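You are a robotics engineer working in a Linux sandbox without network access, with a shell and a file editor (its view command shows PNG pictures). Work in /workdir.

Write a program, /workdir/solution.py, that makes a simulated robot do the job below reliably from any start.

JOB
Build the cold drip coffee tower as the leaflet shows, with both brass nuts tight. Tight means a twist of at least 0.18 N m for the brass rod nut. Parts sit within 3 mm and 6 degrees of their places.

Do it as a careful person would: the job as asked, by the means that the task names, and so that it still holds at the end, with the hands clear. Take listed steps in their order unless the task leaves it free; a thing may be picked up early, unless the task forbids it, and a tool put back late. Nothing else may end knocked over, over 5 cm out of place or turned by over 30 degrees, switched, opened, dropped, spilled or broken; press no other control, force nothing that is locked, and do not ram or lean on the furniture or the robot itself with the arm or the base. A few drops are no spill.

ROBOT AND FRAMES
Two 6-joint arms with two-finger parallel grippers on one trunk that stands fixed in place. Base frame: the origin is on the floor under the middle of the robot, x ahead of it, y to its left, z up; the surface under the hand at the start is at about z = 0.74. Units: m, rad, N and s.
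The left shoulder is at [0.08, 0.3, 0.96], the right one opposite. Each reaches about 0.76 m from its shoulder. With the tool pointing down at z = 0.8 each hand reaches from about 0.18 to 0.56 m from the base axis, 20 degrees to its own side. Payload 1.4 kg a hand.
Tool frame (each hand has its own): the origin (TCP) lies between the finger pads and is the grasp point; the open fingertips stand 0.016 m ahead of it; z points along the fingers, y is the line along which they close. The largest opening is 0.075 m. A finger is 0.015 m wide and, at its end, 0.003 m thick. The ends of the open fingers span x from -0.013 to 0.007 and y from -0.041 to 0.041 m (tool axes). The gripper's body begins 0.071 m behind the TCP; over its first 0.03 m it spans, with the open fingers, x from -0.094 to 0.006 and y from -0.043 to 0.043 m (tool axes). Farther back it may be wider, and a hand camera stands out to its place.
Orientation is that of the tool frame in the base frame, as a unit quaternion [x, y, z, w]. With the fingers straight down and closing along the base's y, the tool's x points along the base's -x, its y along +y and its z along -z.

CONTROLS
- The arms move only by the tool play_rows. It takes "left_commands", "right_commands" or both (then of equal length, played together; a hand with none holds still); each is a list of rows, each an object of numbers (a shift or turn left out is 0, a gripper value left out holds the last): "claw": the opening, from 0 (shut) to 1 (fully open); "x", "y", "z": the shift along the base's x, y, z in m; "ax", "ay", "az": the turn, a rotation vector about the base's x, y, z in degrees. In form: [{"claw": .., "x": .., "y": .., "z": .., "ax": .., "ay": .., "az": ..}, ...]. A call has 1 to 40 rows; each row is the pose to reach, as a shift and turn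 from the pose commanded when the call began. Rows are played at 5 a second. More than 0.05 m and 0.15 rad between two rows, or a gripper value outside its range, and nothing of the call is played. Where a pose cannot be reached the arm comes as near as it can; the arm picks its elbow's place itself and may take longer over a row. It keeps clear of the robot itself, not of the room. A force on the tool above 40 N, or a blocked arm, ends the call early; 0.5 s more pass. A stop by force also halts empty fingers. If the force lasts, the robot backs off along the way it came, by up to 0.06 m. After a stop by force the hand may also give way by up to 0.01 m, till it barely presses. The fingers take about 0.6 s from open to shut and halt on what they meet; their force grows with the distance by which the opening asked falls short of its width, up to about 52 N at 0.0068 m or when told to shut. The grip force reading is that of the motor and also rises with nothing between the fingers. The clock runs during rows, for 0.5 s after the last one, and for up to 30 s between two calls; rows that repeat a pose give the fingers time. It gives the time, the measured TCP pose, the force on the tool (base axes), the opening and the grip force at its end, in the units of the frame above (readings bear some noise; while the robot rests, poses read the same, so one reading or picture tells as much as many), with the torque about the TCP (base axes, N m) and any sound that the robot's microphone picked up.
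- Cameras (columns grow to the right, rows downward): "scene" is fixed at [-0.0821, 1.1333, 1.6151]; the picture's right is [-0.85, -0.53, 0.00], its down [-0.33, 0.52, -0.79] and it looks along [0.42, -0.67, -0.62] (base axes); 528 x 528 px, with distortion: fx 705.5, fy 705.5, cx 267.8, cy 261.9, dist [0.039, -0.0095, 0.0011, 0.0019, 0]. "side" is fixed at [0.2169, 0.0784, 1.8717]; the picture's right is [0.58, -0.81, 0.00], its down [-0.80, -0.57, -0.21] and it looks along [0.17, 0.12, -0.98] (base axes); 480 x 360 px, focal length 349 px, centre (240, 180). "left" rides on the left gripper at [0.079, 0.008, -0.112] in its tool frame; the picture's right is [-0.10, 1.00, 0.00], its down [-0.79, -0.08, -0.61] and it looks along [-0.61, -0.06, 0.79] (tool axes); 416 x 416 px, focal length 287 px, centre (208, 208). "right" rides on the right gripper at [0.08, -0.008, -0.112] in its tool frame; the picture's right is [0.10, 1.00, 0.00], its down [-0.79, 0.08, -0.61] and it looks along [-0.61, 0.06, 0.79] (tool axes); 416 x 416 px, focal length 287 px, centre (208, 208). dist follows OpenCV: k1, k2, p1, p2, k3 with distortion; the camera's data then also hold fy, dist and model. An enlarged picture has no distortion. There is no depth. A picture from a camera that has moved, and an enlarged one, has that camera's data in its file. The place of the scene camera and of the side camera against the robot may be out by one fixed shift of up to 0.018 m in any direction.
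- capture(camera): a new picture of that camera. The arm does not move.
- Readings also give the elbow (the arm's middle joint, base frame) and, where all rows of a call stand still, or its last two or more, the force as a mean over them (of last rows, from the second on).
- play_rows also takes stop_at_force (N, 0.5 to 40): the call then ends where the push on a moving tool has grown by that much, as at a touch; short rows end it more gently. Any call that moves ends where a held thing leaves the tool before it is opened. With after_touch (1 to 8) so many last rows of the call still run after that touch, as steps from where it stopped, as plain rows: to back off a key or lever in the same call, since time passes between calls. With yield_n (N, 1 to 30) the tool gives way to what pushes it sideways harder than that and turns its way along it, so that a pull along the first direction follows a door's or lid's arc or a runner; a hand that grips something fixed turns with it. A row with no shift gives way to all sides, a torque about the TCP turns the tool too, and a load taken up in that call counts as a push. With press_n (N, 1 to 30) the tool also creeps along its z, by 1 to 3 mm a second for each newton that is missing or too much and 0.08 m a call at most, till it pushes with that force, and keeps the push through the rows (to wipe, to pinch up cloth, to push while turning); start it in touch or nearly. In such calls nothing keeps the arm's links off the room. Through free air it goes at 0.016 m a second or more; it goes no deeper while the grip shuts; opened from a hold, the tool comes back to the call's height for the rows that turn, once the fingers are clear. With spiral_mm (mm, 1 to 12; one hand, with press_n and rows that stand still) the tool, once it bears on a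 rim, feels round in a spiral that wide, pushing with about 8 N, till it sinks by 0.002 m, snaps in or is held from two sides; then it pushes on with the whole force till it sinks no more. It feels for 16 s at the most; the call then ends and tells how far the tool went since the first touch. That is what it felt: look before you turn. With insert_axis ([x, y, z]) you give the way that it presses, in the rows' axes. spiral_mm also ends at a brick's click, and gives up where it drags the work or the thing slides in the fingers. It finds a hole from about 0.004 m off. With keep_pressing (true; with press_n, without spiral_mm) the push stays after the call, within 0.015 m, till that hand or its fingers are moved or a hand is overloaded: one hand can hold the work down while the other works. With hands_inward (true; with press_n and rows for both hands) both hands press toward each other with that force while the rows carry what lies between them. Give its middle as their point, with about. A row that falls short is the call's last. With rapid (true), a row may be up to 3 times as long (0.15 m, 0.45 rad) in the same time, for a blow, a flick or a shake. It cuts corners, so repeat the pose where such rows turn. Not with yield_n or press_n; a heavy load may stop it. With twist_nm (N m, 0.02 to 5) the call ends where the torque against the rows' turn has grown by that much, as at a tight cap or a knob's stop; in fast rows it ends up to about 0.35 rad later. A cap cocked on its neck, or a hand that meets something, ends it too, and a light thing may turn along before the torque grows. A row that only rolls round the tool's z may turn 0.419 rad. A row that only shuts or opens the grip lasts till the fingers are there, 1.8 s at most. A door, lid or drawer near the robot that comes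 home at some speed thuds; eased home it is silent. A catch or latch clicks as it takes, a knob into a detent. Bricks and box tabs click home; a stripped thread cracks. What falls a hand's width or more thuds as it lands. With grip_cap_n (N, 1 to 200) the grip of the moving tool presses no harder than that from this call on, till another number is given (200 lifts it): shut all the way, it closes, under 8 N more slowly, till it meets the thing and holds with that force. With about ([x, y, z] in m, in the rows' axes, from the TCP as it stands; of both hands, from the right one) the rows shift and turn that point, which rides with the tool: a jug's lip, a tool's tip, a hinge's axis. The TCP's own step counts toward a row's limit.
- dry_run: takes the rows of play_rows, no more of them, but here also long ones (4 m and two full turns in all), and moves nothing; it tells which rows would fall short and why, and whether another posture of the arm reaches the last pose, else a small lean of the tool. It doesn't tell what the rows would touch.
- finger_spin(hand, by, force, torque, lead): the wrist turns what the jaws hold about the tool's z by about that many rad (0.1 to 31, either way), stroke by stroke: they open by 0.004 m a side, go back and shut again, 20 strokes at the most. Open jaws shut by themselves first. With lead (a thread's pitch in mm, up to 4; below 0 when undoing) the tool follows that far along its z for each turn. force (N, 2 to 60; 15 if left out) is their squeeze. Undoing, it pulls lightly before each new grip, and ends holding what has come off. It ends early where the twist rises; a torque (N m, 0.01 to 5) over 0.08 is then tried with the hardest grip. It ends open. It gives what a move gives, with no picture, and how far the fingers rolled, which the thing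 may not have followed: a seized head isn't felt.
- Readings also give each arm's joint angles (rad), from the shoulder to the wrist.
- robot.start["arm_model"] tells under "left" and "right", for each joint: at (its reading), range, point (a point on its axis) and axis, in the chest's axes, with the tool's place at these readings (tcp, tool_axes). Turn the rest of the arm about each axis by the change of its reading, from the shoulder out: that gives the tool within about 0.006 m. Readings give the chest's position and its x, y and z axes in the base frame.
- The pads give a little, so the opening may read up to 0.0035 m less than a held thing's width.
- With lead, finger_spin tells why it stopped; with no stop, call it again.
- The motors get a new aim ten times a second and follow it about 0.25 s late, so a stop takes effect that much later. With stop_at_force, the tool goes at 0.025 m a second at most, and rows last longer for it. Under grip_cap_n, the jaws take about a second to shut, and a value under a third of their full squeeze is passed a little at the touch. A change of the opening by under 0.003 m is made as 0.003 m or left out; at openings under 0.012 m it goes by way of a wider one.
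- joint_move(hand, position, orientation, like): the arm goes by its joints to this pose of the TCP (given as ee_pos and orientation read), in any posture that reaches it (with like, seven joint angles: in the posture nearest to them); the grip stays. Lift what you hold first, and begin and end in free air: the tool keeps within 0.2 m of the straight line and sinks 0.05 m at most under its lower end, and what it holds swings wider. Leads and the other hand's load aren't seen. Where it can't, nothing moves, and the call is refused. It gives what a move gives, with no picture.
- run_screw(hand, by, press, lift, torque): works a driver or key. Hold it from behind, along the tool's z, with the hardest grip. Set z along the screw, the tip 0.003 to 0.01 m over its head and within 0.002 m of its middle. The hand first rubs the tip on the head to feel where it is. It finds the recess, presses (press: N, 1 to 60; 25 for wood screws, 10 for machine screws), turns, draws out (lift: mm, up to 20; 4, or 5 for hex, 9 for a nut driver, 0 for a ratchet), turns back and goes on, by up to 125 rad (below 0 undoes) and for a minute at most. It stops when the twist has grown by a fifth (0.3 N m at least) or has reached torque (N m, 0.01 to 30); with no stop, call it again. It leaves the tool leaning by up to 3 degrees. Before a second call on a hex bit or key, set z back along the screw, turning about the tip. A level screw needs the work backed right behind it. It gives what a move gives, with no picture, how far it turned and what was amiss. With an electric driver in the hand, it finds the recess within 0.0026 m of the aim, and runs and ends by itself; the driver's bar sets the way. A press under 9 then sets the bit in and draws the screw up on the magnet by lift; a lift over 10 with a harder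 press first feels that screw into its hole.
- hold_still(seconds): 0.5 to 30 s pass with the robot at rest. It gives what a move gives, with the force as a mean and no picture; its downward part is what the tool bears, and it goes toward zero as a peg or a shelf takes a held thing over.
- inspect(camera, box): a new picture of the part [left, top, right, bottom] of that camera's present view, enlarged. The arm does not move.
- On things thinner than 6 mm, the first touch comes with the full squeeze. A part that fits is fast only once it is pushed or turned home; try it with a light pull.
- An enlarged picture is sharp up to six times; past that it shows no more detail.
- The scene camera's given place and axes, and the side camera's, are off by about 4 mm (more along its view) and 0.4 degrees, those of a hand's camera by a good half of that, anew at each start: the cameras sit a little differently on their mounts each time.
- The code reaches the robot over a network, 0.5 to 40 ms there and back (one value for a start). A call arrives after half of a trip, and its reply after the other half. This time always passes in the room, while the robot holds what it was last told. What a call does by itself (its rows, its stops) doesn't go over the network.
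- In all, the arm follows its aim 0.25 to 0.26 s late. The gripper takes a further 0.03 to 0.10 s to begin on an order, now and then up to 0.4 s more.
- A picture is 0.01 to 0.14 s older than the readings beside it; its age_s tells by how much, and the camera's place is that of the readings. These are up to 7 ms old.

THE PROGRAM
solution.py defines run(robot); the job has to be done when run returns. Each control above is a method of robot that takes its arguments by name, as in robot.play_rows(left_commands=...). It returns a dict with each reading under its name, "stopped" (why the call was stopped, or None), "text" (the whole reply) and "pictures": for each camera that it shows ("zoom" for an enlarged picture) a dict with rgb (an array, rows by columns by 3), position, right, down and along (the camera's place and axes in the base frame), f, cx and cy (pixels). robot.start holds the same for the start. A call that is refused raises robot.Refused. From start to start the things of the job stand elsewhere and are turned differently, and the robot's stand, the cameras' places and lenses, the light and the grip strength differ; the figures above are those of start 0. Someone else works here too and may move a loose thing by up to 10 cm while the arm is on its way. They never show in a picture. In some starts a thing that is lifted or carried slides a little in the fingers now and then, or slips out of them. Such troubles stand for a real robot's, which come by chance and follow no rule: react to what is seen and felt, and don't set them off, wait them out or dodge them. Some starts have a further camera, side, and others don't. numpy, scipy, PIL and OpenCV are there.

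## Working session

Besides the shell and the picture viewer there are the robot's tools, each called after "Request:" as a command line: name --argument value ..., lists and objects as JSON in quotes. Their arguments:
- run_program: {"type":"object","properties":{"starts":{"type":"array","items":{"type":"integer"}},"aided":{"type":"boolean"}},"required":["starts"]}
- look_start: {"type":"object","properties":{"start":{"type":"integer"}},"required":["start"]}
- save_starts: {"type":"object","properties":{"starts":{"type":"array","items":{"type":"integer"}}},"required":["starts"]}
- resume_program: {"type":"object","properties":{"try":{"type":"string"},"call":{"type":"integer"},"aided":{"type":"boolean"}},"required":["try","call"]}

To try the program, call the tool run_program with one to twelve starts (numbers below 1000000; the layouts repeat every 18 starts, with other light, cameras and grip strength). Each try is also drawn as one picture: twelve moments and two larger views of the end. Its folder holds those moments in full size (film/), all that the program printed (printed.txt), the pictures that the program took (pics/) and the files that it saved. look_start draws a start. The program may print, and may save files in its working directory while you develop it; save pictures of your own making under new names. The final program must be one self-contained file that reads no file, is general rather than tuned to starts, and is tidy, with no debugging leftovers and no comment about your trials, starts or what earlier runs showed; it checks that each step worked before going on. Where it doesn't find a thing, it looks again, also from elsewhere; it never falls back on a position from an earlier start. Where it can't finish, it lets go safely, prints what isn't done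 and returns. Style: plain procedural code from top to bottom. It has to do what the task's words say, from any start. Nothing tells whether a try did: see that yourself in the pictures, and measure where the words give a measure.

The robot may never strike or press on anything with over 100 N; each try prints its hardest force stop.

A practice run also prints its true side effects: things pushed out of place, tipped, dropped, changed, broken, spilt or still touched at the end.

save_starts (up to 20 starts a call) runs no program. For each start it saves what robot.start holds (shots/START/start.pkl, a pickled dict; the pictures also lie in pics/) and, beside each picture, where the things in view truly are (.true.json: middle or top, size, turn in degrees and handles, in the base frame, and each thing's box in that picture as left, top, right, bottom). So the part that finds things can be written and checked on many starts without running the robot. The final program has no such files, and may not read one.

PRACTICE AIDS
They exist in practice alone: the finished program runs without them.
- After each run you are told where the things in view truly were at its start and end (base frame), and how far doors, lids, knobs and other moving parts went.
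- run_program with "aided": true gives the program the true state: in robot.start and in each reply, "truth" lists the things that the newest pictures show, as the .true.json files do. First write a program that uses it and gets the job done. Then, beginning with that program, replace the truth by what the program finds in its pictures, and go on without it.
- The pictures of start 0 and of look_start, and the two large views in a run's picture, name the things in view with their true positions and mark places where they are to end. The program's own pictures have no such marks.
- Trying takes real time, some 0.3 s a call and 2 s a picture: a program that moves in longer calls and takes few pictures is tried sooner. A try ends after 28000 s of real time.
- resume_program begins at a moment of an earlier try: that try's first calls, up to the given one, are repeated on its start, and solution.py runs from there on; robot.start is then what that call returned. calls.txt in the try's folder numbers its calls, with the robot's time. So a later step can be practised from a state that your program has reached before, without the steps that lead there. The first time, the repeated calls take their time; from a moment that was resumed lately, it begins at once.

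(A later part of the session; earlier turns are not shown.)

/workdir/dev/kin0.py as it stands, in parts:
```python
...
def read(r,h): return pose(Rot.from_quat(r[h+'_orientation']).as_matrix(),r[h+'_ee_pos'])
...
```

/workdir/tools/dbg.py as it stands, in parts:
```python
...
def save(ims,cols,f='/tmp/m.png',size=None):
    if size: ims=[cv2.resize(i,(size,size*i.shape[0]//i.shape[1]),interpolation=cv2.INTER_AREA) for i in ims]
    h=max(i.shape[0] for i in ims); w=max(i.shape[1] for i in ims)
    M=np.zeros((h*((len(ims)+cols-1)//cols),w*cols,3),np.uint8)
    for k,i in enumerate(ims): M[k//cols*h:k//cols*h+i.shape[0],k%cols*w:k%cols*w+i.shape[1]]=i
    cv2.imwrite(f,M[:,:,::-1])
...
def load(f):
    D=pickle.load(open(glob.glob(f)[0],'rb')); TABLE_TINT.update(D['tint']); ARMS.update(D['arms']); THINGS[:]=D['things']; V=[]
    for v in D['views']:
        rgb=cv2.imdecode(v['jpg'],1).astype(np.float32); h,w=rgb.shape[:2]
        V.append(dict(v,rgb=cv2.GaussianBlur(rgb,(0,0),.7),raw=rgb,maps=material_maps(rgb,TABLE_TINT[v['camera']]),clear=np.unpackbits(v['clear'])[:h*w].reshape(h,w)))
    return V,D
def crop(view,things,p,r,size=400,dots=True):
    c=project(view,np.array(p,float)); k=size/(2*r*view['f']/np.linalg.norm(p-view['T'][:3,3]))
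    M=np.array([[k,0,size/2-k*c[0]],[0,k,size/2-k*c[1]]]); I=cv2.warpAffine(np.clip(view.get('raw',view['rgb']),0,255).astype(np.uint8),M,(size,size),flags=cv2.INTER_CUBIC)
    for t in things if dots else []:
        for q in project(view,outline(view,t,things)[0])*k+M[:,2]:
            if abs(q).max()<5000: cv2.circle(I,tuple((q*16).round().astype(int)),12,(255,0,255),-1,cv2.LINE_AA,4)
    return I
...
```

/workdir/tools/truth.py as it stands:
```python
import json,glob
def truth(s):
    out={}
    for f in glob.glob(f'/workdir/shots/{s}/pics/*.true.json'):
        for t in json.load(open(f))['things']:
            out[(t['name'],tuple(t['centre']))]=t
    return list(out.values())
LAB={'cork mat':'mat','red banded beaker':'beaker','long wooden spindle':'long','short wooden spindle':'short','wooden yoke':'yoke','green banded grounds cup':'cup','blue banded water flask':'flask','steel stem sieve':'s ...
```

```bash
cd /workdir && cat src/85_nuts.py src/87_check.py src/90_run.py; cat dev/hooks.py; cat dev/x_drop.py
```

```text
# ---------------------------------------------------------------- the nuts

PITCH = 1.25 * MM
NUT_HOME = 190 * MM
FIRST_TURN = 48 * DEG
LAG_SCATTER = np.array([5, 8, 12, 12, 5, 4]) * 1e-3
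# Well over the 0.18 N m asked for, and short of the twist that would turn the tower on the table.
TIGHT = 0.26


def swivel(robot, hand, centre, tool, start, end, free=False):
    """Swings a tool pose round the upright axis through centre, from one angle to another.
    Returns the clockwise twist that the hand then exerts: the mean of its reading and what its joints' lag tells."""
    angles = np.linspace(start, end, int(abs(end - start) / 0.1) + 2)[1:]
    path = solve_joints(hand, np.array([upright(*centre, a) @ upright(*-centre) @ tool for a in angles]))
    forget_friction(hand)
    if not follow(robot, hand, path, free=free):
        return 0.0
    J = jacobian(frames_at(hand, links_now(hand)), centre)[[0, 1, 2, 5]] / (STIFFNESS * LAG_SCATTER)
    load = np.linalg.lstsq(J.T, (links_now(hand) - path[-1]) / LAG_SCATTER, rcond=None)[0]
    return (load[3] + ARMS[hand]["torque"][2]) / 2


def start_thread(robot, hand, place):
    """Gives the held nut its first turn, if it is seen to sit on the rod's tip; one that still rides high
    is eased toward the rod's axis meanwhile. Tells whether it is seen to have sunk onto the thread."""
    nut = ARMS[hand]["held"]
    seen, miss = sight_load(robot, hand, middle_of(nut)), (pose_of(place) - nut["T"])[:3, 3]
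    if not seen or np.linalg.norm(miss) > 3.5 * MM:
        return False
    high = np.linalg.norm(miss) > 2 * MM
    shift = miss * high - 1.5 * MM * UP
    swivel(robot, hand, middle_of(nut) + shift, shifted(tool_now(hand), shift), 0, -place["turn"])
    if high:
        seen, miss = sight_load(robot, hand, middle_of(nut)), (pose_of(place) - nut["T"])[:3, 3]
    return seen > 0 and np.linalg.norm(miss) <= 2 * MM


def plan_strokes(nut):
    """The hand, first grasp and angle of the longest clockwise stroke that can be made with ease."""
    costs = {hand: strain_at(hand, nut, nut["T"], 0, 0.025, wide_opening("nut")) + TILTS[:, None] ** 2 for hand in HANDS}
    plans = []
    for hand in HANDS:
        for angle in np.array([120, 96, 72, 48, 30]) * DEG:
            total = over_stroke(costs[hand], angle) + 3 / angle
            plans.append((total.min(), hand, grasps("nut").reshape(-1, 4, 4)[total.argmin()], angle))
    cost, *plan = min(plans, key=lambda plan: plan[0])
    return plan if np.isfinite(cost) else None


def stroke(robot, hand, centre, tool, angle, longest, twists):
    """Turns the gripped nut by up to the angle, in steps that shorten as its twist grows over that of the
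    first steps, till it is tight or the fingers begin to roll off it. Notes each step's twist.
    Returns the angle turned and the most that the twist grew."""
    turned = grown = peak = 0.0
    while turned < angle - DEG and ARMS[hand]["opening"] > 0.02 and grown < TIGHT and (peak < 0.15 or grown > peak - 0.03):
        step = min(longest if grown < 0.05 else max(TIGHT + 0.04 - grown, 3 * DEG), angle - turned)
        twists.append(swivel(robot, hand, centre, tool, -turned, -turned - step))
        turned += step
        grown = twists[-1] - np.clip(np.median(twists[:24]), 0.03, 0.14)
        peak = max(peak, grown)
    return turned, peak


def tighten(robot, nut):
    """Runs a nut down its rod stroke by stroke. Tells whether it ended tight and is seen to be home."""
    plan = plan_strokes(nut)
    if plan is None:
        return False
    hand, grasp, angle = plan
    opening, twists, peaks, tight = wide_opening("nut"), nut.setdefault("twists", []), np.zeros(5), False
    park(robot, OTHER[hand], middle_of(nut)[None])
    if not travel(robot, hand, solve_joints(hand, shifted(nut["T"] @ grasp, UP * 0.025)), opening):
        return False
    for count in range(int(9 * 2 * np.pi / angle)):
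        # A stroke under load may have shifted the tower.
        if count % 4 == 0 or peaks[-1] > 0.1:
            views = watch(robot, nut, middle_of(nut), 0.11)
            refit(views, nut, loosen(nut, 0.5), 0.6 + 4 * peaks[-1])
            error = arm_error(views, hand, middle_of(nut))
        nut["T"] = the("base")["T"] @ nut["seat"]
        centre, tool = middle_of(nut) - error, shifted(nut["T"] @ grasp, -error)
        for _ in range(3):
            if np.linalg.norm(apply(tool_now(hand), PAD) - apply(tool, PAD)) > 2.5 * MM:
                glide(robot, hand, tool)
        far = nut["seat"][2, 3] > NUT_HOME + 1.2 * PITCH
        set_opening(robot, hand, 0, 36 if far else 200)
        longest = 10 * DEG if peaks[-1] > 0.2 else angle if far else 18 * DEG
        turned, peak = stroke(robot, hand, centre, tool, angle, longest, twists)
        peaks = np.r_[peaks[1:], peak]
        # Weak fingers roll off the nut again and again, a little short of the twist aimed at.
        tight = peaks[-2:].min() > TIGHT or np.median(peaks) > 0.8 * TIGHT
        nut["seat"] = upright(*nut["seat"][:2, 3], max(NUT_HOME, nut["seat"][2, 3] - PITCH * turned / (2 * np.pi)))
        ease_off(robot, hand, opening)
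        if tight or not turned or peaks.min() > 0.15:
            break
        swivel(robot, hand, centre, shifted(tool, UP * 5 * MM * (peak > 0.15)), -turned, 0, free=True)
    glide(robot, hand, shifted(tool_now(hand), UP * 0.025))
    home = {"on": the("base"), "seat": upright(*nut.pop("seat")[:2, 3], NUT_HOME), "leeway": MM}
    if seated(robot, hand, nut, home):
        nut["seat"] = home["seat"]
    return tight and "seat" in nut


# ---------------------------------------------------------------- the last check

SWING = np.eye(6)[4]
# For each vessel: how far the work on the tower may have made it creep (what it carries has some play
# of its own), and how high over its foot it is nudged back (mm).
NUDGES = {"flask": (1.8, 35), "cup": (1.8, 35), "beaker": (2.3, 20)}


def off_centre(robot, part):
    """Measures by how much a part of the tower is seen to stand aside of its place."""
    seat = part.pop("seat")
    sides = examine(robot, part, middle_of(part), 0.6)[1]
    part["seat"] = seat
    return (part["T"] - the("base")["T"] @ seat)[:3, 3] * [1, 1, 0] * (sides > 0)


def plan_nudge(part, offset):
    """The hand, the side of a vessel that its shut fingers are to push, the posture to start from, and the swing
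    of the wrist that pushes by a millimetre. None if the side to which the vessel is off can't be reached."""
    turns = np.array([tool_pose(np.zeros(3), heading * DEG, tilt * DEG) @ upright(0, 0, -14 * MM, roll * DEG)
                      for heading in range(-120, 121, 12) for tilt in range(40, 90, 10) for roll in range(-90, 91, 30)])
    centre, plans = part["T"][:3, 3] + UP * NUDGES[part["kind"]][1] * MM, [(np.inf,)]
    for aside in np.array([0, -20, 20, -40, 40, -55, 55]) * DEG:
        side = turn(UP * aside) @ unit(offset)
        tools = shifted(turns, centre + side * (SHAPES[part["kind"]]["radius"] + 3 * MM))
        for hand in HANDS:
            links = solve_joints(hand, tools)
            lever = (tools - frames_at(hand, links + 0.01 * SWING)[:, 5])[:, :3, 3] @ side / 0.01
            good = (joint_room(hand, links) > 0.15) & (links[:, 2] > STEADY_ELBOW) & (np.abs(lever) > 0.1)
            if good.any():
                links, steps = links[good], SWING * MM / lever[good, None]
                free = np.minimum(clearance(hand, links - 10 * steps, 0.0, THINGS),
                                  clearance(hand, links + 3 * steps, 0.0, without(THINGS, part)))
                costs = 0.4 / np.abs(lever[good]) + np.linalg.norm(offset) * abs(np.sin(aside)) / MM
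                costs += np.where(free > 5 * MM, 0.012 / free.clip(MM), np.inf)
                best = costs.argmin()
                plans.append((costs[best], hand, side, links[best] - 10 * steps[best], steps[best]))
    cost, *plan = min(plans, key=lambda plan: plan[0])
    return plan if np.isfinite(cost) else None


def nudge(robot, part, hand, side, start, step):
    """Pushes a vessel from one side till it is seen to stand in the middle. The wrist's swing is soft and steady."""
    arm = ARMS[hand]
    if not (park(robot, OTHER[hand], middle_of(part)[None]) and travel(robot, hand, start, 0.0)):
        return
    bring_observer(robot, hand, middle_of(part), 0)
    follow(robot, hand, [links_now(hand) + 2 * step])
    for _ in range(24):
        strained = abs(arm["aim"] - arm["gears"]) @ SWING > 0.08
        if strained or off_centre(robot, part) @ side < 0.7 * MM or not play(robot, hand, [arm["aim"] + step]):
            break
    follow(robot, hand, [links_now(hand) - 8 * step], free=False)
    back_out(robot, hand)


def recentre(robot, part):
    """Nudges a vessel back that has crept off its place. Tells whether it ends within 3 mm of it."""
    for attempt in range(3):
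        for hand in HANDS:
            look_at(robot, hand, middle_of(part), -0.6 * SIDE[hand], 0.3)
        offset = off_centre(robot, part)
        plan = attempt < 2 and np.linalg.norm(offset) > NUDGES[part["kind"]][0] * MM and plan_nudge(part, offset)
        if not plan:
            break
        nudge(robot, part, *plan)
    return np.linalg.norm(offset) < 3 * MM


# ---------------------------------------------------------------- the job

# The leaflet's steps: the kind of part, what it fits on, its place along the base, and three heights of its
# foot (mm): when seated, where it has to find its way into its fit, and where it clears what is already there.
STEPS = (("mat", "base", 0, 20, 24, 24),
         ("beaker", "base", 0, 29, 29, 29),
         ("long", "base", 1, 20, 200, 200),
         ("long", "base", -1, 20, 200, 200),
         ("yoke", "base", 0, 108, 200, 200),
         ("cup", "yoke", 0, 102, 118, 118),
         ("sieve", "cup", 0, 105.5, 121, 158),
         ("spreader", "cup", 0, 152, 158, 158),
         ("short", "base", 1, 118, 200, 200),
         ("short", "base", -1, 118, 200, 200),
         ("yoke", "base", 0, 180, 200, 200),
         ("nut", "base", 1, 197.5, 200, 200),
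         ("nut", "base", -1, 197.5, 200, 200),
         ("flask", "yoke", 0, 174, 190, 190),
         ("valve", "flask", 0, 178, 193, 260),
         ("lid", "flask", 0, 254, 260, 281))


def tower_place(kind, host, side, seat, gate, over):
    return {"on": max((thing for thing in THINGS if thing["kind"] == host), key=lambda thing: thing["T"][2, 3]),
            "seat": upright(side * ROD_X, 0, seat * MM), "gate": (gate - seat) * MM, "over": (over - seat) * MM,
            "drop": np.clip(gate - seat - 8, 4.5, 68) * MM * (kind not in ("nut", "valve")),
            "turn": FIRST_TURN * (kind == "nut"), "leeway": MM}


def make_room(robot, part, place):
    """Moves away a loose part that stands close to the given one or to its place. Tells whether it did."""
    ends = np.array([part["T"], pose_of(place)])
    gaps = [(np.linalg.norm((ends - other["T"])[:, :2, 3], axis=1).min(), other) for other in without(loose_parts(), part)]
    for other in [other for gap, other in sorted(gaps, key=lambda pair: pair[0]) if gap < 0.2]:
        spots = [T for T in free_spots(other, ["left" if other["T"][1, 3] > 0 else "right"])
                 if np.linalg.norm((ends - T)[:, :2, 3], axis=1).min() > 0.22]
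        if spots and bring(robot, other, table_place(spots[0])):
            return True
    return False


def bring(robot, part, place):
    """Brings a part to a place, with detours and new tries as needed. Tells whether it is seen to sit there."""
    for _ in range(14):
        if not recover(robot, part):
            # It may have fallen into its place, or onto the tower close by.
            look_at(robot, "left", pose_of(place)[:3, 3], -0.6, 0.6)
            if seated(robot, "left", part, place):
                return True
            if part["lost"]:
                break
        standing = lean_of(part["T"]) < 1
        plan = plan_move(part, place) if standing else plan_righting(part)
        if plan is None:
            helped = (standing and draw_nearer(robot, part)) or ("seat" in place and make_room(robot, part, place))
            if standing and not helped:
                break
            continue
        hand, grasp, target = plan
        park(robot, OTHER[hand], np.array([middle_of(part), pose_of(target)[:3, 3]]))
        tool = part["T"] @ grasp
        if not pick(robot, hand, part, grasp):
            part.setdefault("failed", []).append(tool)
        elif not put(robot, hand, target) and holding(hand):
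            if not set_down(robot, hand):
                break
        elif target is place and np.linalg.norm((pose_of(place) - part["T"])[:2, 3]) < 0.03:
            if seated(robot, hand, part, place):
                return True
    return False


def clear_the_site(robot):
    """Moves parts aside that the growing tower would hem in."""
    base, built = the("base")["T"], []
    for kind, _, side, seat, *_ in STEPS:
        for part in [t for t in loose_parts() if t["kind"] == kind and np.linalg.norm((t["T"] - base)[:2, 3]) < 0.25]:
            THINGS.extend(built)
            later = min(taking_strain(hand, part, part["T"]).min() for hand in HANDS)
            THINGS[:] = without(THINGS, *built)
            if later > 4:
                now, hand = min((taking_strain(hand, part, part["T"]).min(), hand) for hand in HANDS)
                if now < later - 1:
                    bring(robot, part, table_place(free_spots(part, [hand])[0]))
        built.append({"kind": kind, "T": base @ upright(side * ROD_X, 0, seat * MM)})


def do_step(robot, kind, host, side, *heights):
    """Adds one part to the tower. Tells whether it is seen to sit there, and if it is a nut, whether it is tight."""
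    place = tower_place(kind, host, side, *heights)
    part = max((thing for thing in loose_parts() if thing["kind"] == kind),
               key=lambda thing: side * apply(inverse(pose_of(place)), thing["T"][:3, 3])[0])
    for _ in range(4):
        if "seat" not in part:
            if not bring(robot, part, place):
                break
            part["seat"], part["T"] = place["seat"], pose_of(place)
        if kind != "nut" or tighten(robot, part):
            return True
    return False


def run(robot):
    if not survey(robot):
        print("Nothing built. Not found:", ", ".join(missing_kinds()))
        return
    clear_the_site(robot)
    for number, step in enumerate(STEPS):
        if not do_step(robot, *step):
            print("Not done:", ", ".join(kind for kind, *_ in STEPS[number:]))
            break
    else:
        for kind in NUDGES:
            if not recentre(robot, the(kind)):
                print("Not quite in its place:", kind)
    for hand in HANDS:
        park(robot, hand)


# ================================================================ DEV HOOKS
import pickle, time, os, traceback, copy
np.set_printoptions(precision=1, suppress=True, linewidth=200)
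DEV = dict(calls=0, t=0.0, n=0, truth=[], log=[], moves=[], step=-1, t0=time.time(), last=None)
def log(*a):
    DEV['log'].append('%4d %5.0f ' % (DEV['calls'], DEV['t']) + ' '.join(str(x) for x in a))
class Spy:
    def __init__(s, r): s.r = r; s.start = r.start; s.Refused = r.Refused
    def __getattr__(s, name):
        def call(**kw):
            if DEV['calls'] > DEV.get('limit', 1e9): log('ABORT'); raise SystemExit
            rep = getattr(s.r, name)(**kw); DEV['calls'] += 1; DEV['t'] = rep.get('t', DEV['t']); DEV['truth'] = rep.get('truth') or DEV['truth']
            if 'left_ee_pos' in rep: DEV['last'] = rep
            if rep.get('stopped'): log('STOPPED', rep['stopped'])
            for k in rep:
                if 'sound' in k or 'hear' in k: log('SOUND', rep[k])
            for line in rep.get('text', '').splitlines():
                if any(w in line.lower() for w in ('sound', 'hear', 'thud', 'crack', 'short', 'click')) and 'spindle' not in line: log('TEXT', line[:200])
            return rep
        return call
def hook(name):
    def deco(f):
        g = globals()[name]
        globals()[name] = lambda *a, **k: f(g, *a, **k)
    return deco
def overlay(views, tag, size=520):
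    ims = []
    for view in views:
        k = size / view['rgb'].shape[0]
        I = cv2.resize(np.clip(view['rgb'], 0, 255).astype(np.uint8), None, fx=k, fy=k)
        for t in THINGS:
            if in_sight(view, t):
                for p in project(view, outline(view, t, surroundings())[0]):
                    if abs(p).max() < 5000: cv2.circle(I, tuple((((p + .5) * k - .5) * 16).round().astype(int)), 8, (255, 0, 255), -1, cv2.LINE_AA, 4)
        c = cv2.resize(view['clear'], I.shape[1::-1], interpolation=0); I[cv2.morphologyEx(c, cv2.MORPH_GRADIENT, np.ones((2, 2))) > 0] = (255, 255, 0)
        ims.append(I)
    if ims: cv2.imwrite('o%04d_%s.jpg' % (DEV['calls'], tag), np.hstack(ims)[:, :, ::-1])
def rel(T):
    L = inverse(the('base')['T']) @ T
    return '%s lean %s yaw %.1f' % (L[:3, 3] / MM, L[:2, 2] / DEG, yaw_of(L) / DEG)
def slim(v): return {k: x for k, x in v.items() if k not in ('rgb', 'maps')} | dict(T=v['T'].copy(), clear=np.packbits(v['clear']))
@hook('make_view')
def _(g, picture, camera):
    return dict(g(picture, camera), jpg=cv2.imencode('.jpg', np.clip(picture['rgb'], 0, 255).astype(np.uint8), [1, 95, cv2.IMWRITE_JPEG_SAMPLING_FACTOR, cv2.IMWRITE_JPEG_SAMPLING_FACTOR_444])[1])
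def dump(tag, views, thing=None):
    pickle.dump(dict(views=[slim(v) for v in views], things=THINGS, thing=thing, tint=TABLE_TINT, arms=ARMS, truth=DEV['truth']), open('v%04d_%s.pkl' % (DEV['calls'], tag), 'wb'))
@hook('watch')
def _(g, robot, thing, *a, **k):
    views = g(robot, thing, *a, **k); dump(thing['kind'], views, thing); return views
@hook('refit')
def _(g, views, thing, *a, **k):
    T0 = thing['T'].copy(); V0 = [v['T'].copy() for v in views]; r = g(views, thing, *a, **k); p = middle_of(thing)
    log(' refit', thing['kind'], r, rel(thing['T']), 'moved', twist_between(T0, thing['T']) / [MM, MM, MM, DEG, DEG, DEG],
        *['%s %.2f/%.1f %s' % (v['camera'][:2], *support([v], thing, surroundings(), 1.2), (apply(v['T'] @ inverse(T), p) - p) / MM) for v, T in zip(views, V0)])
    overlay(views, thing['kind']); return r
@hook('poise')
def _(g, robot, hand, mark, goal, *a, **k):
    n = DEV['calls']; r = g(robot, hand, mark, goal, *a, **k)
    log(' poise', r, DEV['calls'] - n, -course(hand, mark, goal)[1] / [MM, MM, MM, DEG, DEG, DEG], 'h %.1f' % (((tool_now(hand) @ mark)[2, 3] - goal[2, 3]) / MM), 'el %.2f' % links_now(hand)[2]); return r
@hook('stroke')
def _(g, robot, hand, centre, tool, angle, longest, twists):
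    n = len(twists); r = g(robot, hand, centre, tool, angle, longest, twists)
    log(' stroke', round(r[0] / DEG), round(r[1], 2), [round(100 * x) for x in twists[n:]], DEV['last'][hand + '_torque'][2], ARMS[hand]['opening']); return r
@hook('dip')
def _(g, robot, hand, point, z, *a):
    n = DEV['calls']; q = links_now(hand); r = g(robot, hand, point, z, *a)
    log(' dip', r, DEV['calls'] - n, '%.1f' % ((apply(tool_now(hand), point)[2] - z) / MM), 'dq', ((links_now(hand) - q) * 1e3).round().astype(int), 'lag', ((ARMS[hand]['aim'] - ARMS[hand]['gears']) * 1e3).round().astype(int)); return r
@hook('follow')
def _(g, robot, hand, path, opening=None, free=True):
    q0 = links_now(hand); d0 = ARMS[hand]['friction'] * usual_drag(path[-1]); l0 = ARMS[hand]['aim'] - ARMS[hand]['gears']; r = g(robot, hand, path, opening, free)
    DEV['moves'].append(dict(call=DEV['calls'], hand=hand, q0=q0, path=np.array(path), q1=links_now(hand), drag=d0, lag0=l0, lag=ARMS[hand]['aim'] - ARMS[hand]['gears'], free=free, rest=ARMS[hand]['rest'], wrench=DEV['last'][hand + '_force'] + DEV['last'][hand + '_torque'])); return r
@hook('lower')
def _(g, robot, hand, goal, *a):
    n = DEV['calls']; part = ARMS[hand]['held']; r = g(robot, hand, goal, *a)
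    log(' lower', r, DEV['calls'] - n, twist_between(goal, part['T']) / [MM, MM, MM, DEG, DEG, DEG], 'F', DEV['last'][hand + '_force']); return r
@hook('press')
def _(g, robot, hand, seat, gate):
    n = DEV['calls']; T = tool_now(hand); real = play; q = ARMS[hand]['gears']
    def spy(*a, **k):
        r = real(*a, **k); log('  push', twist_between(T, tool_now(hand))[:3] / MM, 'dq', ((ARMS[hand]['gears'] - q) * 1e3).round().astype(int), 'lag', ((ARMS[hand]['aim'] - ARMS[hand]['gears']) * 1e3).round().astype(int), DEV['last'][hand + '_force']); return r
    globals()['play'] = spy; r = g(robot, hand, seat, gate); globals()['play'] = real
    log('PRESS', r, DEV['calls'] - n, twist_between(T, tool_now(hand)) / [MM, MM, MM, DEG, DEG, DEG]); return r
@hook('seated')
def _(g, robot, hand, part, *a):
    r = g(robot, hand, part, *a); c = middle_of(part)
    for t in sorted(DEV['truth'], key=lambda t: np.linalg.norm(t['centre'] - c))[:1]: log(' TRUTH', t['name'], t['centre'], t['foot_top_z'], t['tilt'], t['yaw'])
    return r
@hook('set_opening')
def _(g, robot, hand, *a):
    r = g(robot, hand, *a); log(' opening', a, ARMS[hand]['opening'], DEV['last'][hand + '_grasp_force']); return r
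@hook('plan_move')
def _(g, part, place):
    t = time.time(); r = g(part, place)
    log('plan', part['kind'], part['T'][:3, 3] / MM, r and (r[0], 'tilt %.0f' % (180 - lean_of(part['T'] @ r[1]) / DEG), 'seat' in r[2]), '%.1fs' % (time.time() - t)); return r
@hook('plan_righting')
def _(g, part):
    t = time.time(); r = g(part)
    log('plan', part['kind'], part['T'][:3, 3] / MM, r and (r[0], 'tilt %.0f' % (180 - lean_of(part['T'] @ r[1]) / DEG), False), 'RIGHT', part['T'][:3, 2], r and round(lean_of(r[2]['T']) / DEG), '%.1fs' % (time.time() - t)); return r
@hook('find_again')
def _(g, views, part, *a):
    dump('find', views, part); r = g(views, part, *a); log(' found', r, middle_of(part) / MM, part['T'][:3, 2], '%.2f' % support(views, part, surroundings())[0]); return r
@hook('take_view')
def _(g, *a):
    DEV['recent'] = DEV.get('recent', [])[-1:] + [g(*a)]; return DEV['recent'][-1]
@hook('check_way_up')
def _(g, robot, part):
    g(robot, part); dump('wayup', DEV['recent'], part); log('WAYUP', part['T'][2, 2]); c = middle_of(part)
    for t in sorted(DEV['truth'], key=lambda t: np.linalg.norm(t['centre'] - c))[:1]: log(' TRUTH', t['name'], t['centre'], t['foot_top_z'], t['tilt'], t['yaw'])
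@hook('off_centre')
def _(g, robot, part):
    n = len(DEV['log']); r = g(robot, part); sides = DEV['log'][-1].split()[4]; del DEV['log'][n:]
    T = {t['name'].split()[-1]: t['centre'][:2] for t in DEV['truth']}
    log(' OFF', part['kind'], sides, r[:2] / MM, 'true', T.get(part['kind']), T.get('mat'), 'lag', [round(1e3 * (a['aim'] - a['gears'])[4]) for a in ARMS.values()]); return r
@hook('nudge')
def _(g, robot, part, hand, side, start, step):
    log('NUDGE', part['kind'], hand, round(np.arctan2(side[1], side[0]) / DEG), start, '%.4f' % step[4]); g(robot, part, hand, side, start, step)
@hook('recentre')
def _(g, robot, part):
    DEV['limit'] = DEV['calls'] + 500; return g(robot, part)
@hook('plan_strokes')
def _(g, nut):
    r = g(nut); log('strokes', r and (r[0], 'tilt %.0f' % (180 - lean_of(r[1]) / DEG), round(r[2] / DEG))); return r
for _name in ('tighten', 'start_thread', 'set_down', 'bring_observer', 'pick', 'put', 'seated', 'search_for', 'find_again', 'travel', 'line_up', 'look_at', 'plan_placing', 'find_tower', 'draw_nearer', 'notice_moves', 'withdraw'):
    @hook(_name)
    def _(g, *a, _name=_name, **k):
        r = g(*a, **k)
        if _name == 'line_up':
            if r is None: log(_name, False)
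        elif _name == 'plan_placing':
            if r[0] is None or r[1]: log(_name, r[0] is not None, r[1])
        elif _name == 'notice_moves':
            if r: log('MOVED')
        elif not r or _name not in ('travel', 'line_up', 'look_at', 'withdraw'): log(_name, bool(r))
        return r
@hook('take_stock')
def _(g, views):
    log('stock before', missing_kinds(), *['%s %.2f' % (t['kind'][:4], support(views, t, surroundings(), 1.2)[0]) for t in THINGS], 'real %.0f' % (time.time() - DEV['t0']))
    g(views); log('stock after', missing_kinds()); DEV['views'] = views
def checkpoint():
    pickle.dump((ARMS, THINGS, TABLE_TINT, FIXED_CAMERAS, HAND_LENSES, DEV['step'], DEV['calls']), open('state%02d.pkl' % (DEV['step'] + 1), 'wb'))
    open('log.txt', 'w').write('\n'.join(DEV['log']) + '\n')
@hook('survey')
def _(g, robot):
    if RESUME:
        a, t, c, f, h, DEV['skip'], DEV['calls'] = pickle.loads(RESUME)
        ARMS.update(a); THINGS[:] = t; TABLE_TINT.update(c); FIXED_CAMERAS.update(f); HAND_LENSES.update(h); return True
    r = g(robot); dump('survey', DEV.pop('views'))
    for hand in HANDS: log('cal', hand, ARMS[hand]['calibration'] * SPREAD * 1e3)
    log('base', *[(t['T'][:2, 3] / MM, round(yaw_of(t['T']) / DEG, 1)) for t in THINGS if t['kind'] in ('base', 'leaflet')], list(FIXED_CAMERAS))
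    checkpoint(); return r
@hook('clear_the_site')
def _(g, robot):
    if DEV.get('skip', -1) < 0: g(robot)
@hook('do_step')
def _(g, robot, *a):
    DEV['step'] += 1
    if DEV['step'] <= DEV.get('skip', -1): return True
    if DEV['step'] >= STOP: raise SystemExit
    DEV['limit'] = DEV['calls'] + 900 * (time.time() - DEV['t0'] < 8000)
    log('==== STEP', DEV['step'], a, 'real %.0f' % (time.time() - DEV['t0'])); r = g(robot, *a); checkpoint(); return r
@hook('run')
def _(g, robot):
    try: g(Spy(robot))
    except SystemExit: pass
    except Exception: log(traceback.format_exc()); print(traceback.format_exc()[-150:])
    import resource; log('end real %.0f cpu %.0f mem %.0f' % (time.time() - DEV['t0'], time.process_time(), resource.getrusage(0).ru_maxrss / 1e3)); print('step', DEV['step'], DEV['log'][-1])
    open('log.txt', 'w').write('\n'.join(DEV['log']) + '\n'); pickle.dump(DEV['moves'], open('moves.pkl', 'wb'))
DROPS = np.random.default_rng()
@hook('pick')
def _(g, robot, hand, part, grasp):
    r = g(robot, hand, part, grasp); DEV['armed'] = r and DEV.get('drop'); return r
@hook('play')
def _(g, robot, hand, aims, opening=None, **k):
    if DEV.get('armed') and ARMS[hand]['held'] and len(aims) > 12:
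        DEV['armed'] = DEV['drop'] = False; n = int(DROPS.integers(2, 7)); part = ARMS[hand]['held']
        g(robot, hand, aims[:n]); g(robot, hand, aims[n:n + 4], wide_opening(part['kind'])); log('DROP', part['kind'], part['T'][:3, 3] / MM); g(robot, hand, [ARMS[hand]['aim']] * 2, 0.0)
        return False
    return g(robot, hand, aims, opening, **k)
@hook('recover')
def _(g, robot, part):
    lost = part.get('lost'); r = g(robot, part)
    if lost:
        name = dict(long='long', short='short', mat='cork', lid='lid', flask='water').get(part['kind'], part['kind'])
        for t in sorted([t for t in DEV['truth'] if name in t['name']], key=lambda t: np.linalg.norm(t['centre'] - middle_of(part)))[:1]: log('RECOVER', part['kind'], r, middle_of(part) / MM, round(lean_of(part['T']) / DEG), 'true', t['centre'], t['tilt'])
    return r
@hook('tighten')
def _(g, robot, nut):
    return DEV['step'] == 12 or g(robot, nut)
@hook('do_step')
def _(g, robot, kind, *a):
    DEV['drop'] = kind not in ('yoke', 'beaker') and (kind not in ('long', 'short', 'nut') or DROPS.random() < .5); r = g(robot, kind, *a)
    if not r:
        log('STEPFAILED', kind); print('failed', kind)
        for t in [t for t in loose_parts() if t.get('lost')]: THINGS[:] = without(THINGS, t)
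    return r or kind in ('sieve', 'spreader', 'nut', 'valve', 'lid')
@hook('recentre')
def _(g, robot, part): return True
```

```bash
cd /workdir && for s in 74 78 85; do echo == $s; ls runs/027_start$s/*find.pkl | tr '\n' ' ' | sed 's/runs\/027_start..\///g'; echo; grep -E "RECOVER|DROP|found" runs/027_start$s/log.txt | awk '$1>1290' | cut -c1-170; done
```

```text
== 74
v0094_find.pkl v0208_find.pkl v0241_find.pkl v0292_find.pkl v0540_find.pkl v0594_find.pkl v0680_find.pkl v0742_find.pkl v0773_find.pkl v0871_find.pkl v0890_find.pkl v0978_find.pkl v1268_find.pkl v1287_find.pkl v1351_find.pkl v1381_find.pkl v1413_find.pkl v1418_find.pkl v1437_find.pkl v1440_find.pkl v1445_find.pkl v1464_find.pkl v1467_find.pkl v1472_find.pkl v1475_find.pkl v1505_find.pkl v1536_find.pkl v1541_find.pkl v1560_find.pkl v1563_find.pkl v1591_find.pkl v1621_find.pkl v1625_find.pkl v1630_find.pkl 
1291  2087 RECOVER nut True [595.2 426.7 748. ] 0 true [0.595, 0.42, 0.748] 0
1346  2173 DROP flask [620.3 330.  978.6]
1351  2181  found True [489.5 393.7 768.3] [0.9 0.4 0. ] 0.73
1351  2181 RECOVER flask True [489.5 393.7 768.3] 90 true [0.544, 0.412, 0.768] 90
1381  2236  found True [457.1 471.4 768.3] [ 0.1 -1.   0. ] 0.85
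1381  2236 RECOVER flask True [457.1 471.4 768.3] 90 true [0.464, 0.407, 0.768] 90
1413  2298  found False [484.5 432.9 783. ] [0. 0. 1.] 0.00
1418  2303  found False [476.8 435.3 783. ] [0. 0. 1.] 0.00
1437  2309  found True [469.7 432.4 783. ] [ 0.  0. -1.] 0.50
1437  2309 RECOVER flask True [469.7 432.4 783. ] 180 true [0.47, 0.425, 0.783] 180
1440  2330  found False [469.7 432.4 783. ] [ 0.  0. -1.] 0.28
1445  2336  found False [469.9 432.3 783. ] [ 0.  0. -1.] 0.29
1464  2343  found True [469.7 432.4 783. ] [ 0.  0. -1.] 0.50
1464  2343 RECOVER flask True [469.7 432.4 783. ] 180 true [0.47, 0.425, 0.783] 180
1467  2366  found False [469.7 432.4 783. ] [ 0.  0. -1.] 0.30
1472  2372  found True [469.5 432.4 783. ] [ 0.  0. -1.] 0.35
1472  2372 RECOVER flask True [469.5 432.4 783. ] 180 true [0.47, 0.425, 0.783] 180
1475  2385  found False [469.5 432.4 783. ] [ 0.  0. -1.] 0.26
1505  2422  found True [439.  345.4 768.3] [0.1 1.  0. ] 0.84
1505  2422 RECOVER flask True [439.  345.4 768.3] 90 true [0.445, 0.397, 0.768] 90
1536  2484  found False [487.3 430.5 783. ] [0. 0. 1.] 0.00
1541  2490  found False [480.6 427.1 783. ] [0. 0. 1.] 0.00
1560  2495  found True [470.2 430.8 783. ] [ 0.  0. -1.] 0.50
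1560  2495 RECOVER flask True [470.2 430.8 783. ] 180 true [0.483, 0.425, 0.827] 177
1563  2515  found False [470.2 430.8 783. ] [ 0.  0. -1.] 0.28
1591  2551  found True [438.6 275.7 768.3] [0.3 1.  0. ] 0.58
1591  2551 RECOVER flask True [438.6 275.7 768.3] 90 true [0.457, 0.326, 0.768] 90
1621  2615  found True [386.1 443.1 783. ] [0. 0. 1.] 0.55
1625  2623  found False [386.  446.4 783. ] [0. 0. 1.] 0.00
1630  2628  found True [455.1 466.1 768.3] [-1.  -0.3  0. ] 0.84
1630  2628 RECOVER flask True [455.1 466.1 768.3] 90 true [0.4, 0.445, 0.768] 90
== 78
v0096_find.pkl v0208_find.pkl v0304_find.pkl v0364_find.pkl v0370_find.pkl v0502_find.pkl v0524_find.pkl v0591_find.pkl v0624_find.pkl v0643_find.pkl v0707_find.pkl v0802_find.pkl v0923_find.pkl v0942_find.pkl v0969_find.pkl v1103_find.pkl v1351_find.pkl v1372_find.pkl v1386_find.pkl v1400_find.pkl v1438_find.pkl v1457_find.pkl v1467_find.pkl v1477_find.pkl v1506_find.pkl v1511_find.pkl v1545_find.pkl v1550_find.pkl v1569_find.pkl v1583_find.pkl v1597_find.pkl 
1343  2264 DROP nut [ 321.7  197.1 1005.2]
1351  2282  found False [ 323.4  193.  1014.4] [ 0.1 -0.3  0.9] 0.00
1372  2292  found False [ 323.4  193.  1014.4] [ 0.1 -0.3  0.9] 0.00
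1386  2334  found False [ 323.4  193.  1014.4] [ 0.1 -0.3  0.9] 0.00
1400  2376  found False [ 323.4  193.  1014.4] [ 0.1 -0.3  0.9] 0.00
1400  2376 RECOVER nut False [ 323.4  193.  1014.4] 19 true [0.455, 0.13, 0.938] 0
1433  2455 DROP flask [ 528.7  121.6 1001.7]
1438  2464  found False [ 523.1  124.7 1044.3] [ 0. -0.  1.] 0.00
1457  2470  found True [ 531.1 -358.8  768.3] [-0.9  0.3  0. ] 0.89
1457  2470 RECOVER flask True [ 531.1 -358.8  768.3] 90 true [0.486, -0.334, 0.768] 90
1467  2498  found True [ 531.1 -358.5  768.3] [-0.9  0.3  0. ] 0.75
1467  2498 RECOVER flask True [ 531.1 -358.5  768.3] 90 true [0.486, -0.334, 0.768] 90
1477  2517  found True [ 530.9 -359.2  768.3] [-0.9  0.3  0. ] 0.87
1477  2517 RECOVER flask True [ 530.9 -359.2  768.3] 90 true [0.486, -0.334, 0.768] 90
1506  2570  found False [ 470.3 -251.6  783. ] [0. 0. 1.] 0.00
1511  2575  found True [ 564.6 -318.5  768.3] [-0.6 -0.8  0. ] 0.80
1511  2575 RECOVER flask True [ 564.6 -318.5  768.3] 90 true [0.539, -0.358, 0.768] 90
1545  2645  found False [ 468.4 -357.5  783. ] [0. 0. 1.] 0.00
1550  2650  found False [ 468.4 -357.5  783. ] [0. 0. 1.] 0.00
1569  2654  found False [ 468.4 -357.5  783. ] [0. 0. 1.] 0.00
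1583  2694  found False [ 468.4 -357.5  783. ] [0. 0. 1.] 0.00
1597  2744  found False [ 468.4 -357.5  783. ] [0. 0. 1.] 0.00
1597  2744 RECOVER flask False [ 468.4 -357.5  783. ] 0 true [0.67, -0.393, 0.028] 90
== 85
v0098_find.pkl v0207_find.pkl v0223_find.pkl v0257_find.pkl v0402_find.pkl v0488_find.pkl v0507_find.pkl v0512_find.pkl v0517_find.pkl v0536_find.pkl v0542_find.pkl v0569_find.pkl v0584_find.pkl v0618_find.pkl v0704_find.pkl v0839_find.pkl v0847_find.pkl v0896_find.pkl v1028_find.pkl v1133_find.pkl v1153_find.pkl v1209_find.pkl v1226_find.pkl v1245_find.pkl v1249_find.pkl v1255_find.pkl v1314_find.pkl v1333_find.pkl v1347_find.pkl v1360_find.pkl v1454_find.pkl v1465_find.pkl v1476_find.pkl v1487_find.pkl v1498_find.pkl v1509_find.pkl v1520_find.pkl v1531_find.pkl v1542_find.pkl v1553_find.pkl v1564_find.pkl v1575_find.pkl v1586_find.pkl 
1314  2020  found False [508.7  76.  945.5] [0. 0. 1.] 0.00
1333  2026  found False [508.7  76.  945.5] [0. 0. 1.] 0.00
1347  2068  found False [508.7  76.  945.5] [0. 0. 1.] 0.00
1360  2114  found False [508.7  76.  945.5] [0. 0. 1.] 0.00
1360  2114 RECOVER nut False [508.7  76.  945.5] 0 true [0.444, -0.239, 0.748] 0
1449  2257 DROP flask [606.9 304.4 951.2]
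1454  2265  found True [714.  369.6 768.3] [-1.  -0.1  0. ] 0.89
1454  2265 RECOVER flask True [714.  369.6 768.3] 90 true [0.649, 0.365, 0.768] 90
1465  2284  found True [713.9 369.4 768.3] [-1.  -0.1  0. ] 0.83
1465  2284 RECOVER flask True [713.9 369.4 768.3] 90 true [0.649, 0.365, 0.768] 90
1476  2301  found True [714.  369.6 768.3] [-1.  -0.1  0. ] 0.80
1476  2301 RECOVER flask True [714.  369.6 768.3] 90 true [0.649, 0.365, 0.768] 90
1487  2319  found True [714.  369.1 768.3] [-1.  -0.1  0. ] 0.81
1487  2319 RECOVER flask True [714.  369.1 768.3] 90 true [0.649, 0.365, 0.768] 90
1498  2337  found True [713.9 369.5 768.3] [-1.  -0.1  0. ] 0.79
1498  2337 RECOVER flask True [713.9 369.5 768.3] 90 true [0.649, 0.365, 0.768] 90
1509  2354  found True [713.9 369.6 768.3] [-1.  -0.1  0. ] 0.82
1509  2354 RECOVER flask True [713.9 369.6 768.3] 90 true [0.649, 0.365, 0.768] 90
1520  2370  found True [713.9 369.4 768.3] [-1.  -0.1  0. ] 0.79
1520  2370 RECOVER flask True [713.9 369.4 768.3] 90 true [0.649, 0.365, 0.768] 90
1531  2389  found True [713.9 369.5 768.3] [-1.  -0.1  0. ] 0.81
1531  2389 RECOVER flask True [713.9 369.5 768.3] 90 true [0.649, 0.365, 0.768] 90
1542  2408  found True [713.9 369.2 768.3] [-1.  -0.1  0. ] 0.81
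1542  2408 RECOVER flask True [713.9 369.2 768.3] 90 true [0.649, 0.365, 0.768] 90
1553  2426  found True [713.9 369.5 768.3] [-1.  -0.1  0. ] 0.80
1553  2426 RECOVER flask True [713.9 369.5 768.3] 90 true [0.649, 0.365, 0.768] 90
1564  2445  found True [714.  369.1 768.3] [-1.  -0.1  0. ] 0.83
1564  2445 RECOVER flask True [714.  369.1 768.3] 90 true [0.649, 0.365, 0.768] 90
1575  2462  found True [714.  369.2 768.3] [-1.  -0.1  0. ] 0.81
1575  2462 RECOVER flask True [714.  369.2 768.3] 90 true [0.649, 0.365, 0.768] 90
1586  2479  found True [714.  369.4 768.3] [-1.  -0.1  0. ] 0.80
1586  2479 RECOVER flask True [714.  369.4 768.3] 90 true [0.649, 0.365, 0.768] 90
```

```bash
cd /workdir && cat > /tmp/a.py <<'E'
exec(open('/workdir/tools/dbg.py').read())
ims=[]
for f in ('74/v1351','74/v1381','78/v1467','85/v1454'):
    V,D=load('runs/027_start%s_find.pkl'%f)
    tr=[t for t in D['truth'] if 'water' in t['name'] or 'flask' in t['name']]
    print(f,[(v['camera'],v['rgb'].shape) for v in V],[(t['name'],t['centre'],t['yaw'],t['tilt'],t['size']) for t in tr])
    c=[t for t in tr if 'lid' not in t['name']][0]['centre']
    for v in (V+V)[:3]: ims.append(crop(v,[],np.array(c),0.09,380))
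save(ims,3)
E
python3 /tmp/a.py
```

```text
74/v1351 [('left', (416, 416, 3)), ('scene', (528, 528, 3)), ('side', (360, 480, 3))] [('blue banded water flask', [0.544, 0.412, 0.768], 115.0, 90, [0.056, 0.056, 0.086]), ('wooden flask lid', [0.346, 0.55, 0.747], -160.0, 0, [0.058, 0.058, 0.015])]
74/v1381 [('left', (416, 416, 3)), ('scene', (528, 528, 3)), ('side', (360, 480, 3))] [('blue banded water flask', [0.464, 0.407, 0.768], 6.0, 90, [0.056, 0.056, 0.086]), ('wooden flask lid', [0.346, 0.55, 0.747], -160.0, 0, [0.058, 0.058, 0.015])]
78/v1467 [('right', (416, 416, 3)), ('scene', (528, 528, 3)), ('side', (360, 480, 3))] [('blue banded water flask', [0.486, -0.334, 0.768], -108.0, 90, [0.056, 0.056, 0.086]), ('wooden flask lid', [0.462, 0.229, 0.747], 77.0, 0, [0.058, 0.058, 0.015])]
85/v1454 [('left', (416, 416, 3)), ('scene', (528, 528, 3)), ('side', (360, 480, 3))] [('blue banded water flask', [0.649, 0.365, 0.768], 98.0, 90, [0.056, 0.056, 0.086]), ('wooden flask lid', [0.612, 0.495, 0.747], -73.0, 0, [0.058, 0.058, 0.015])]
```

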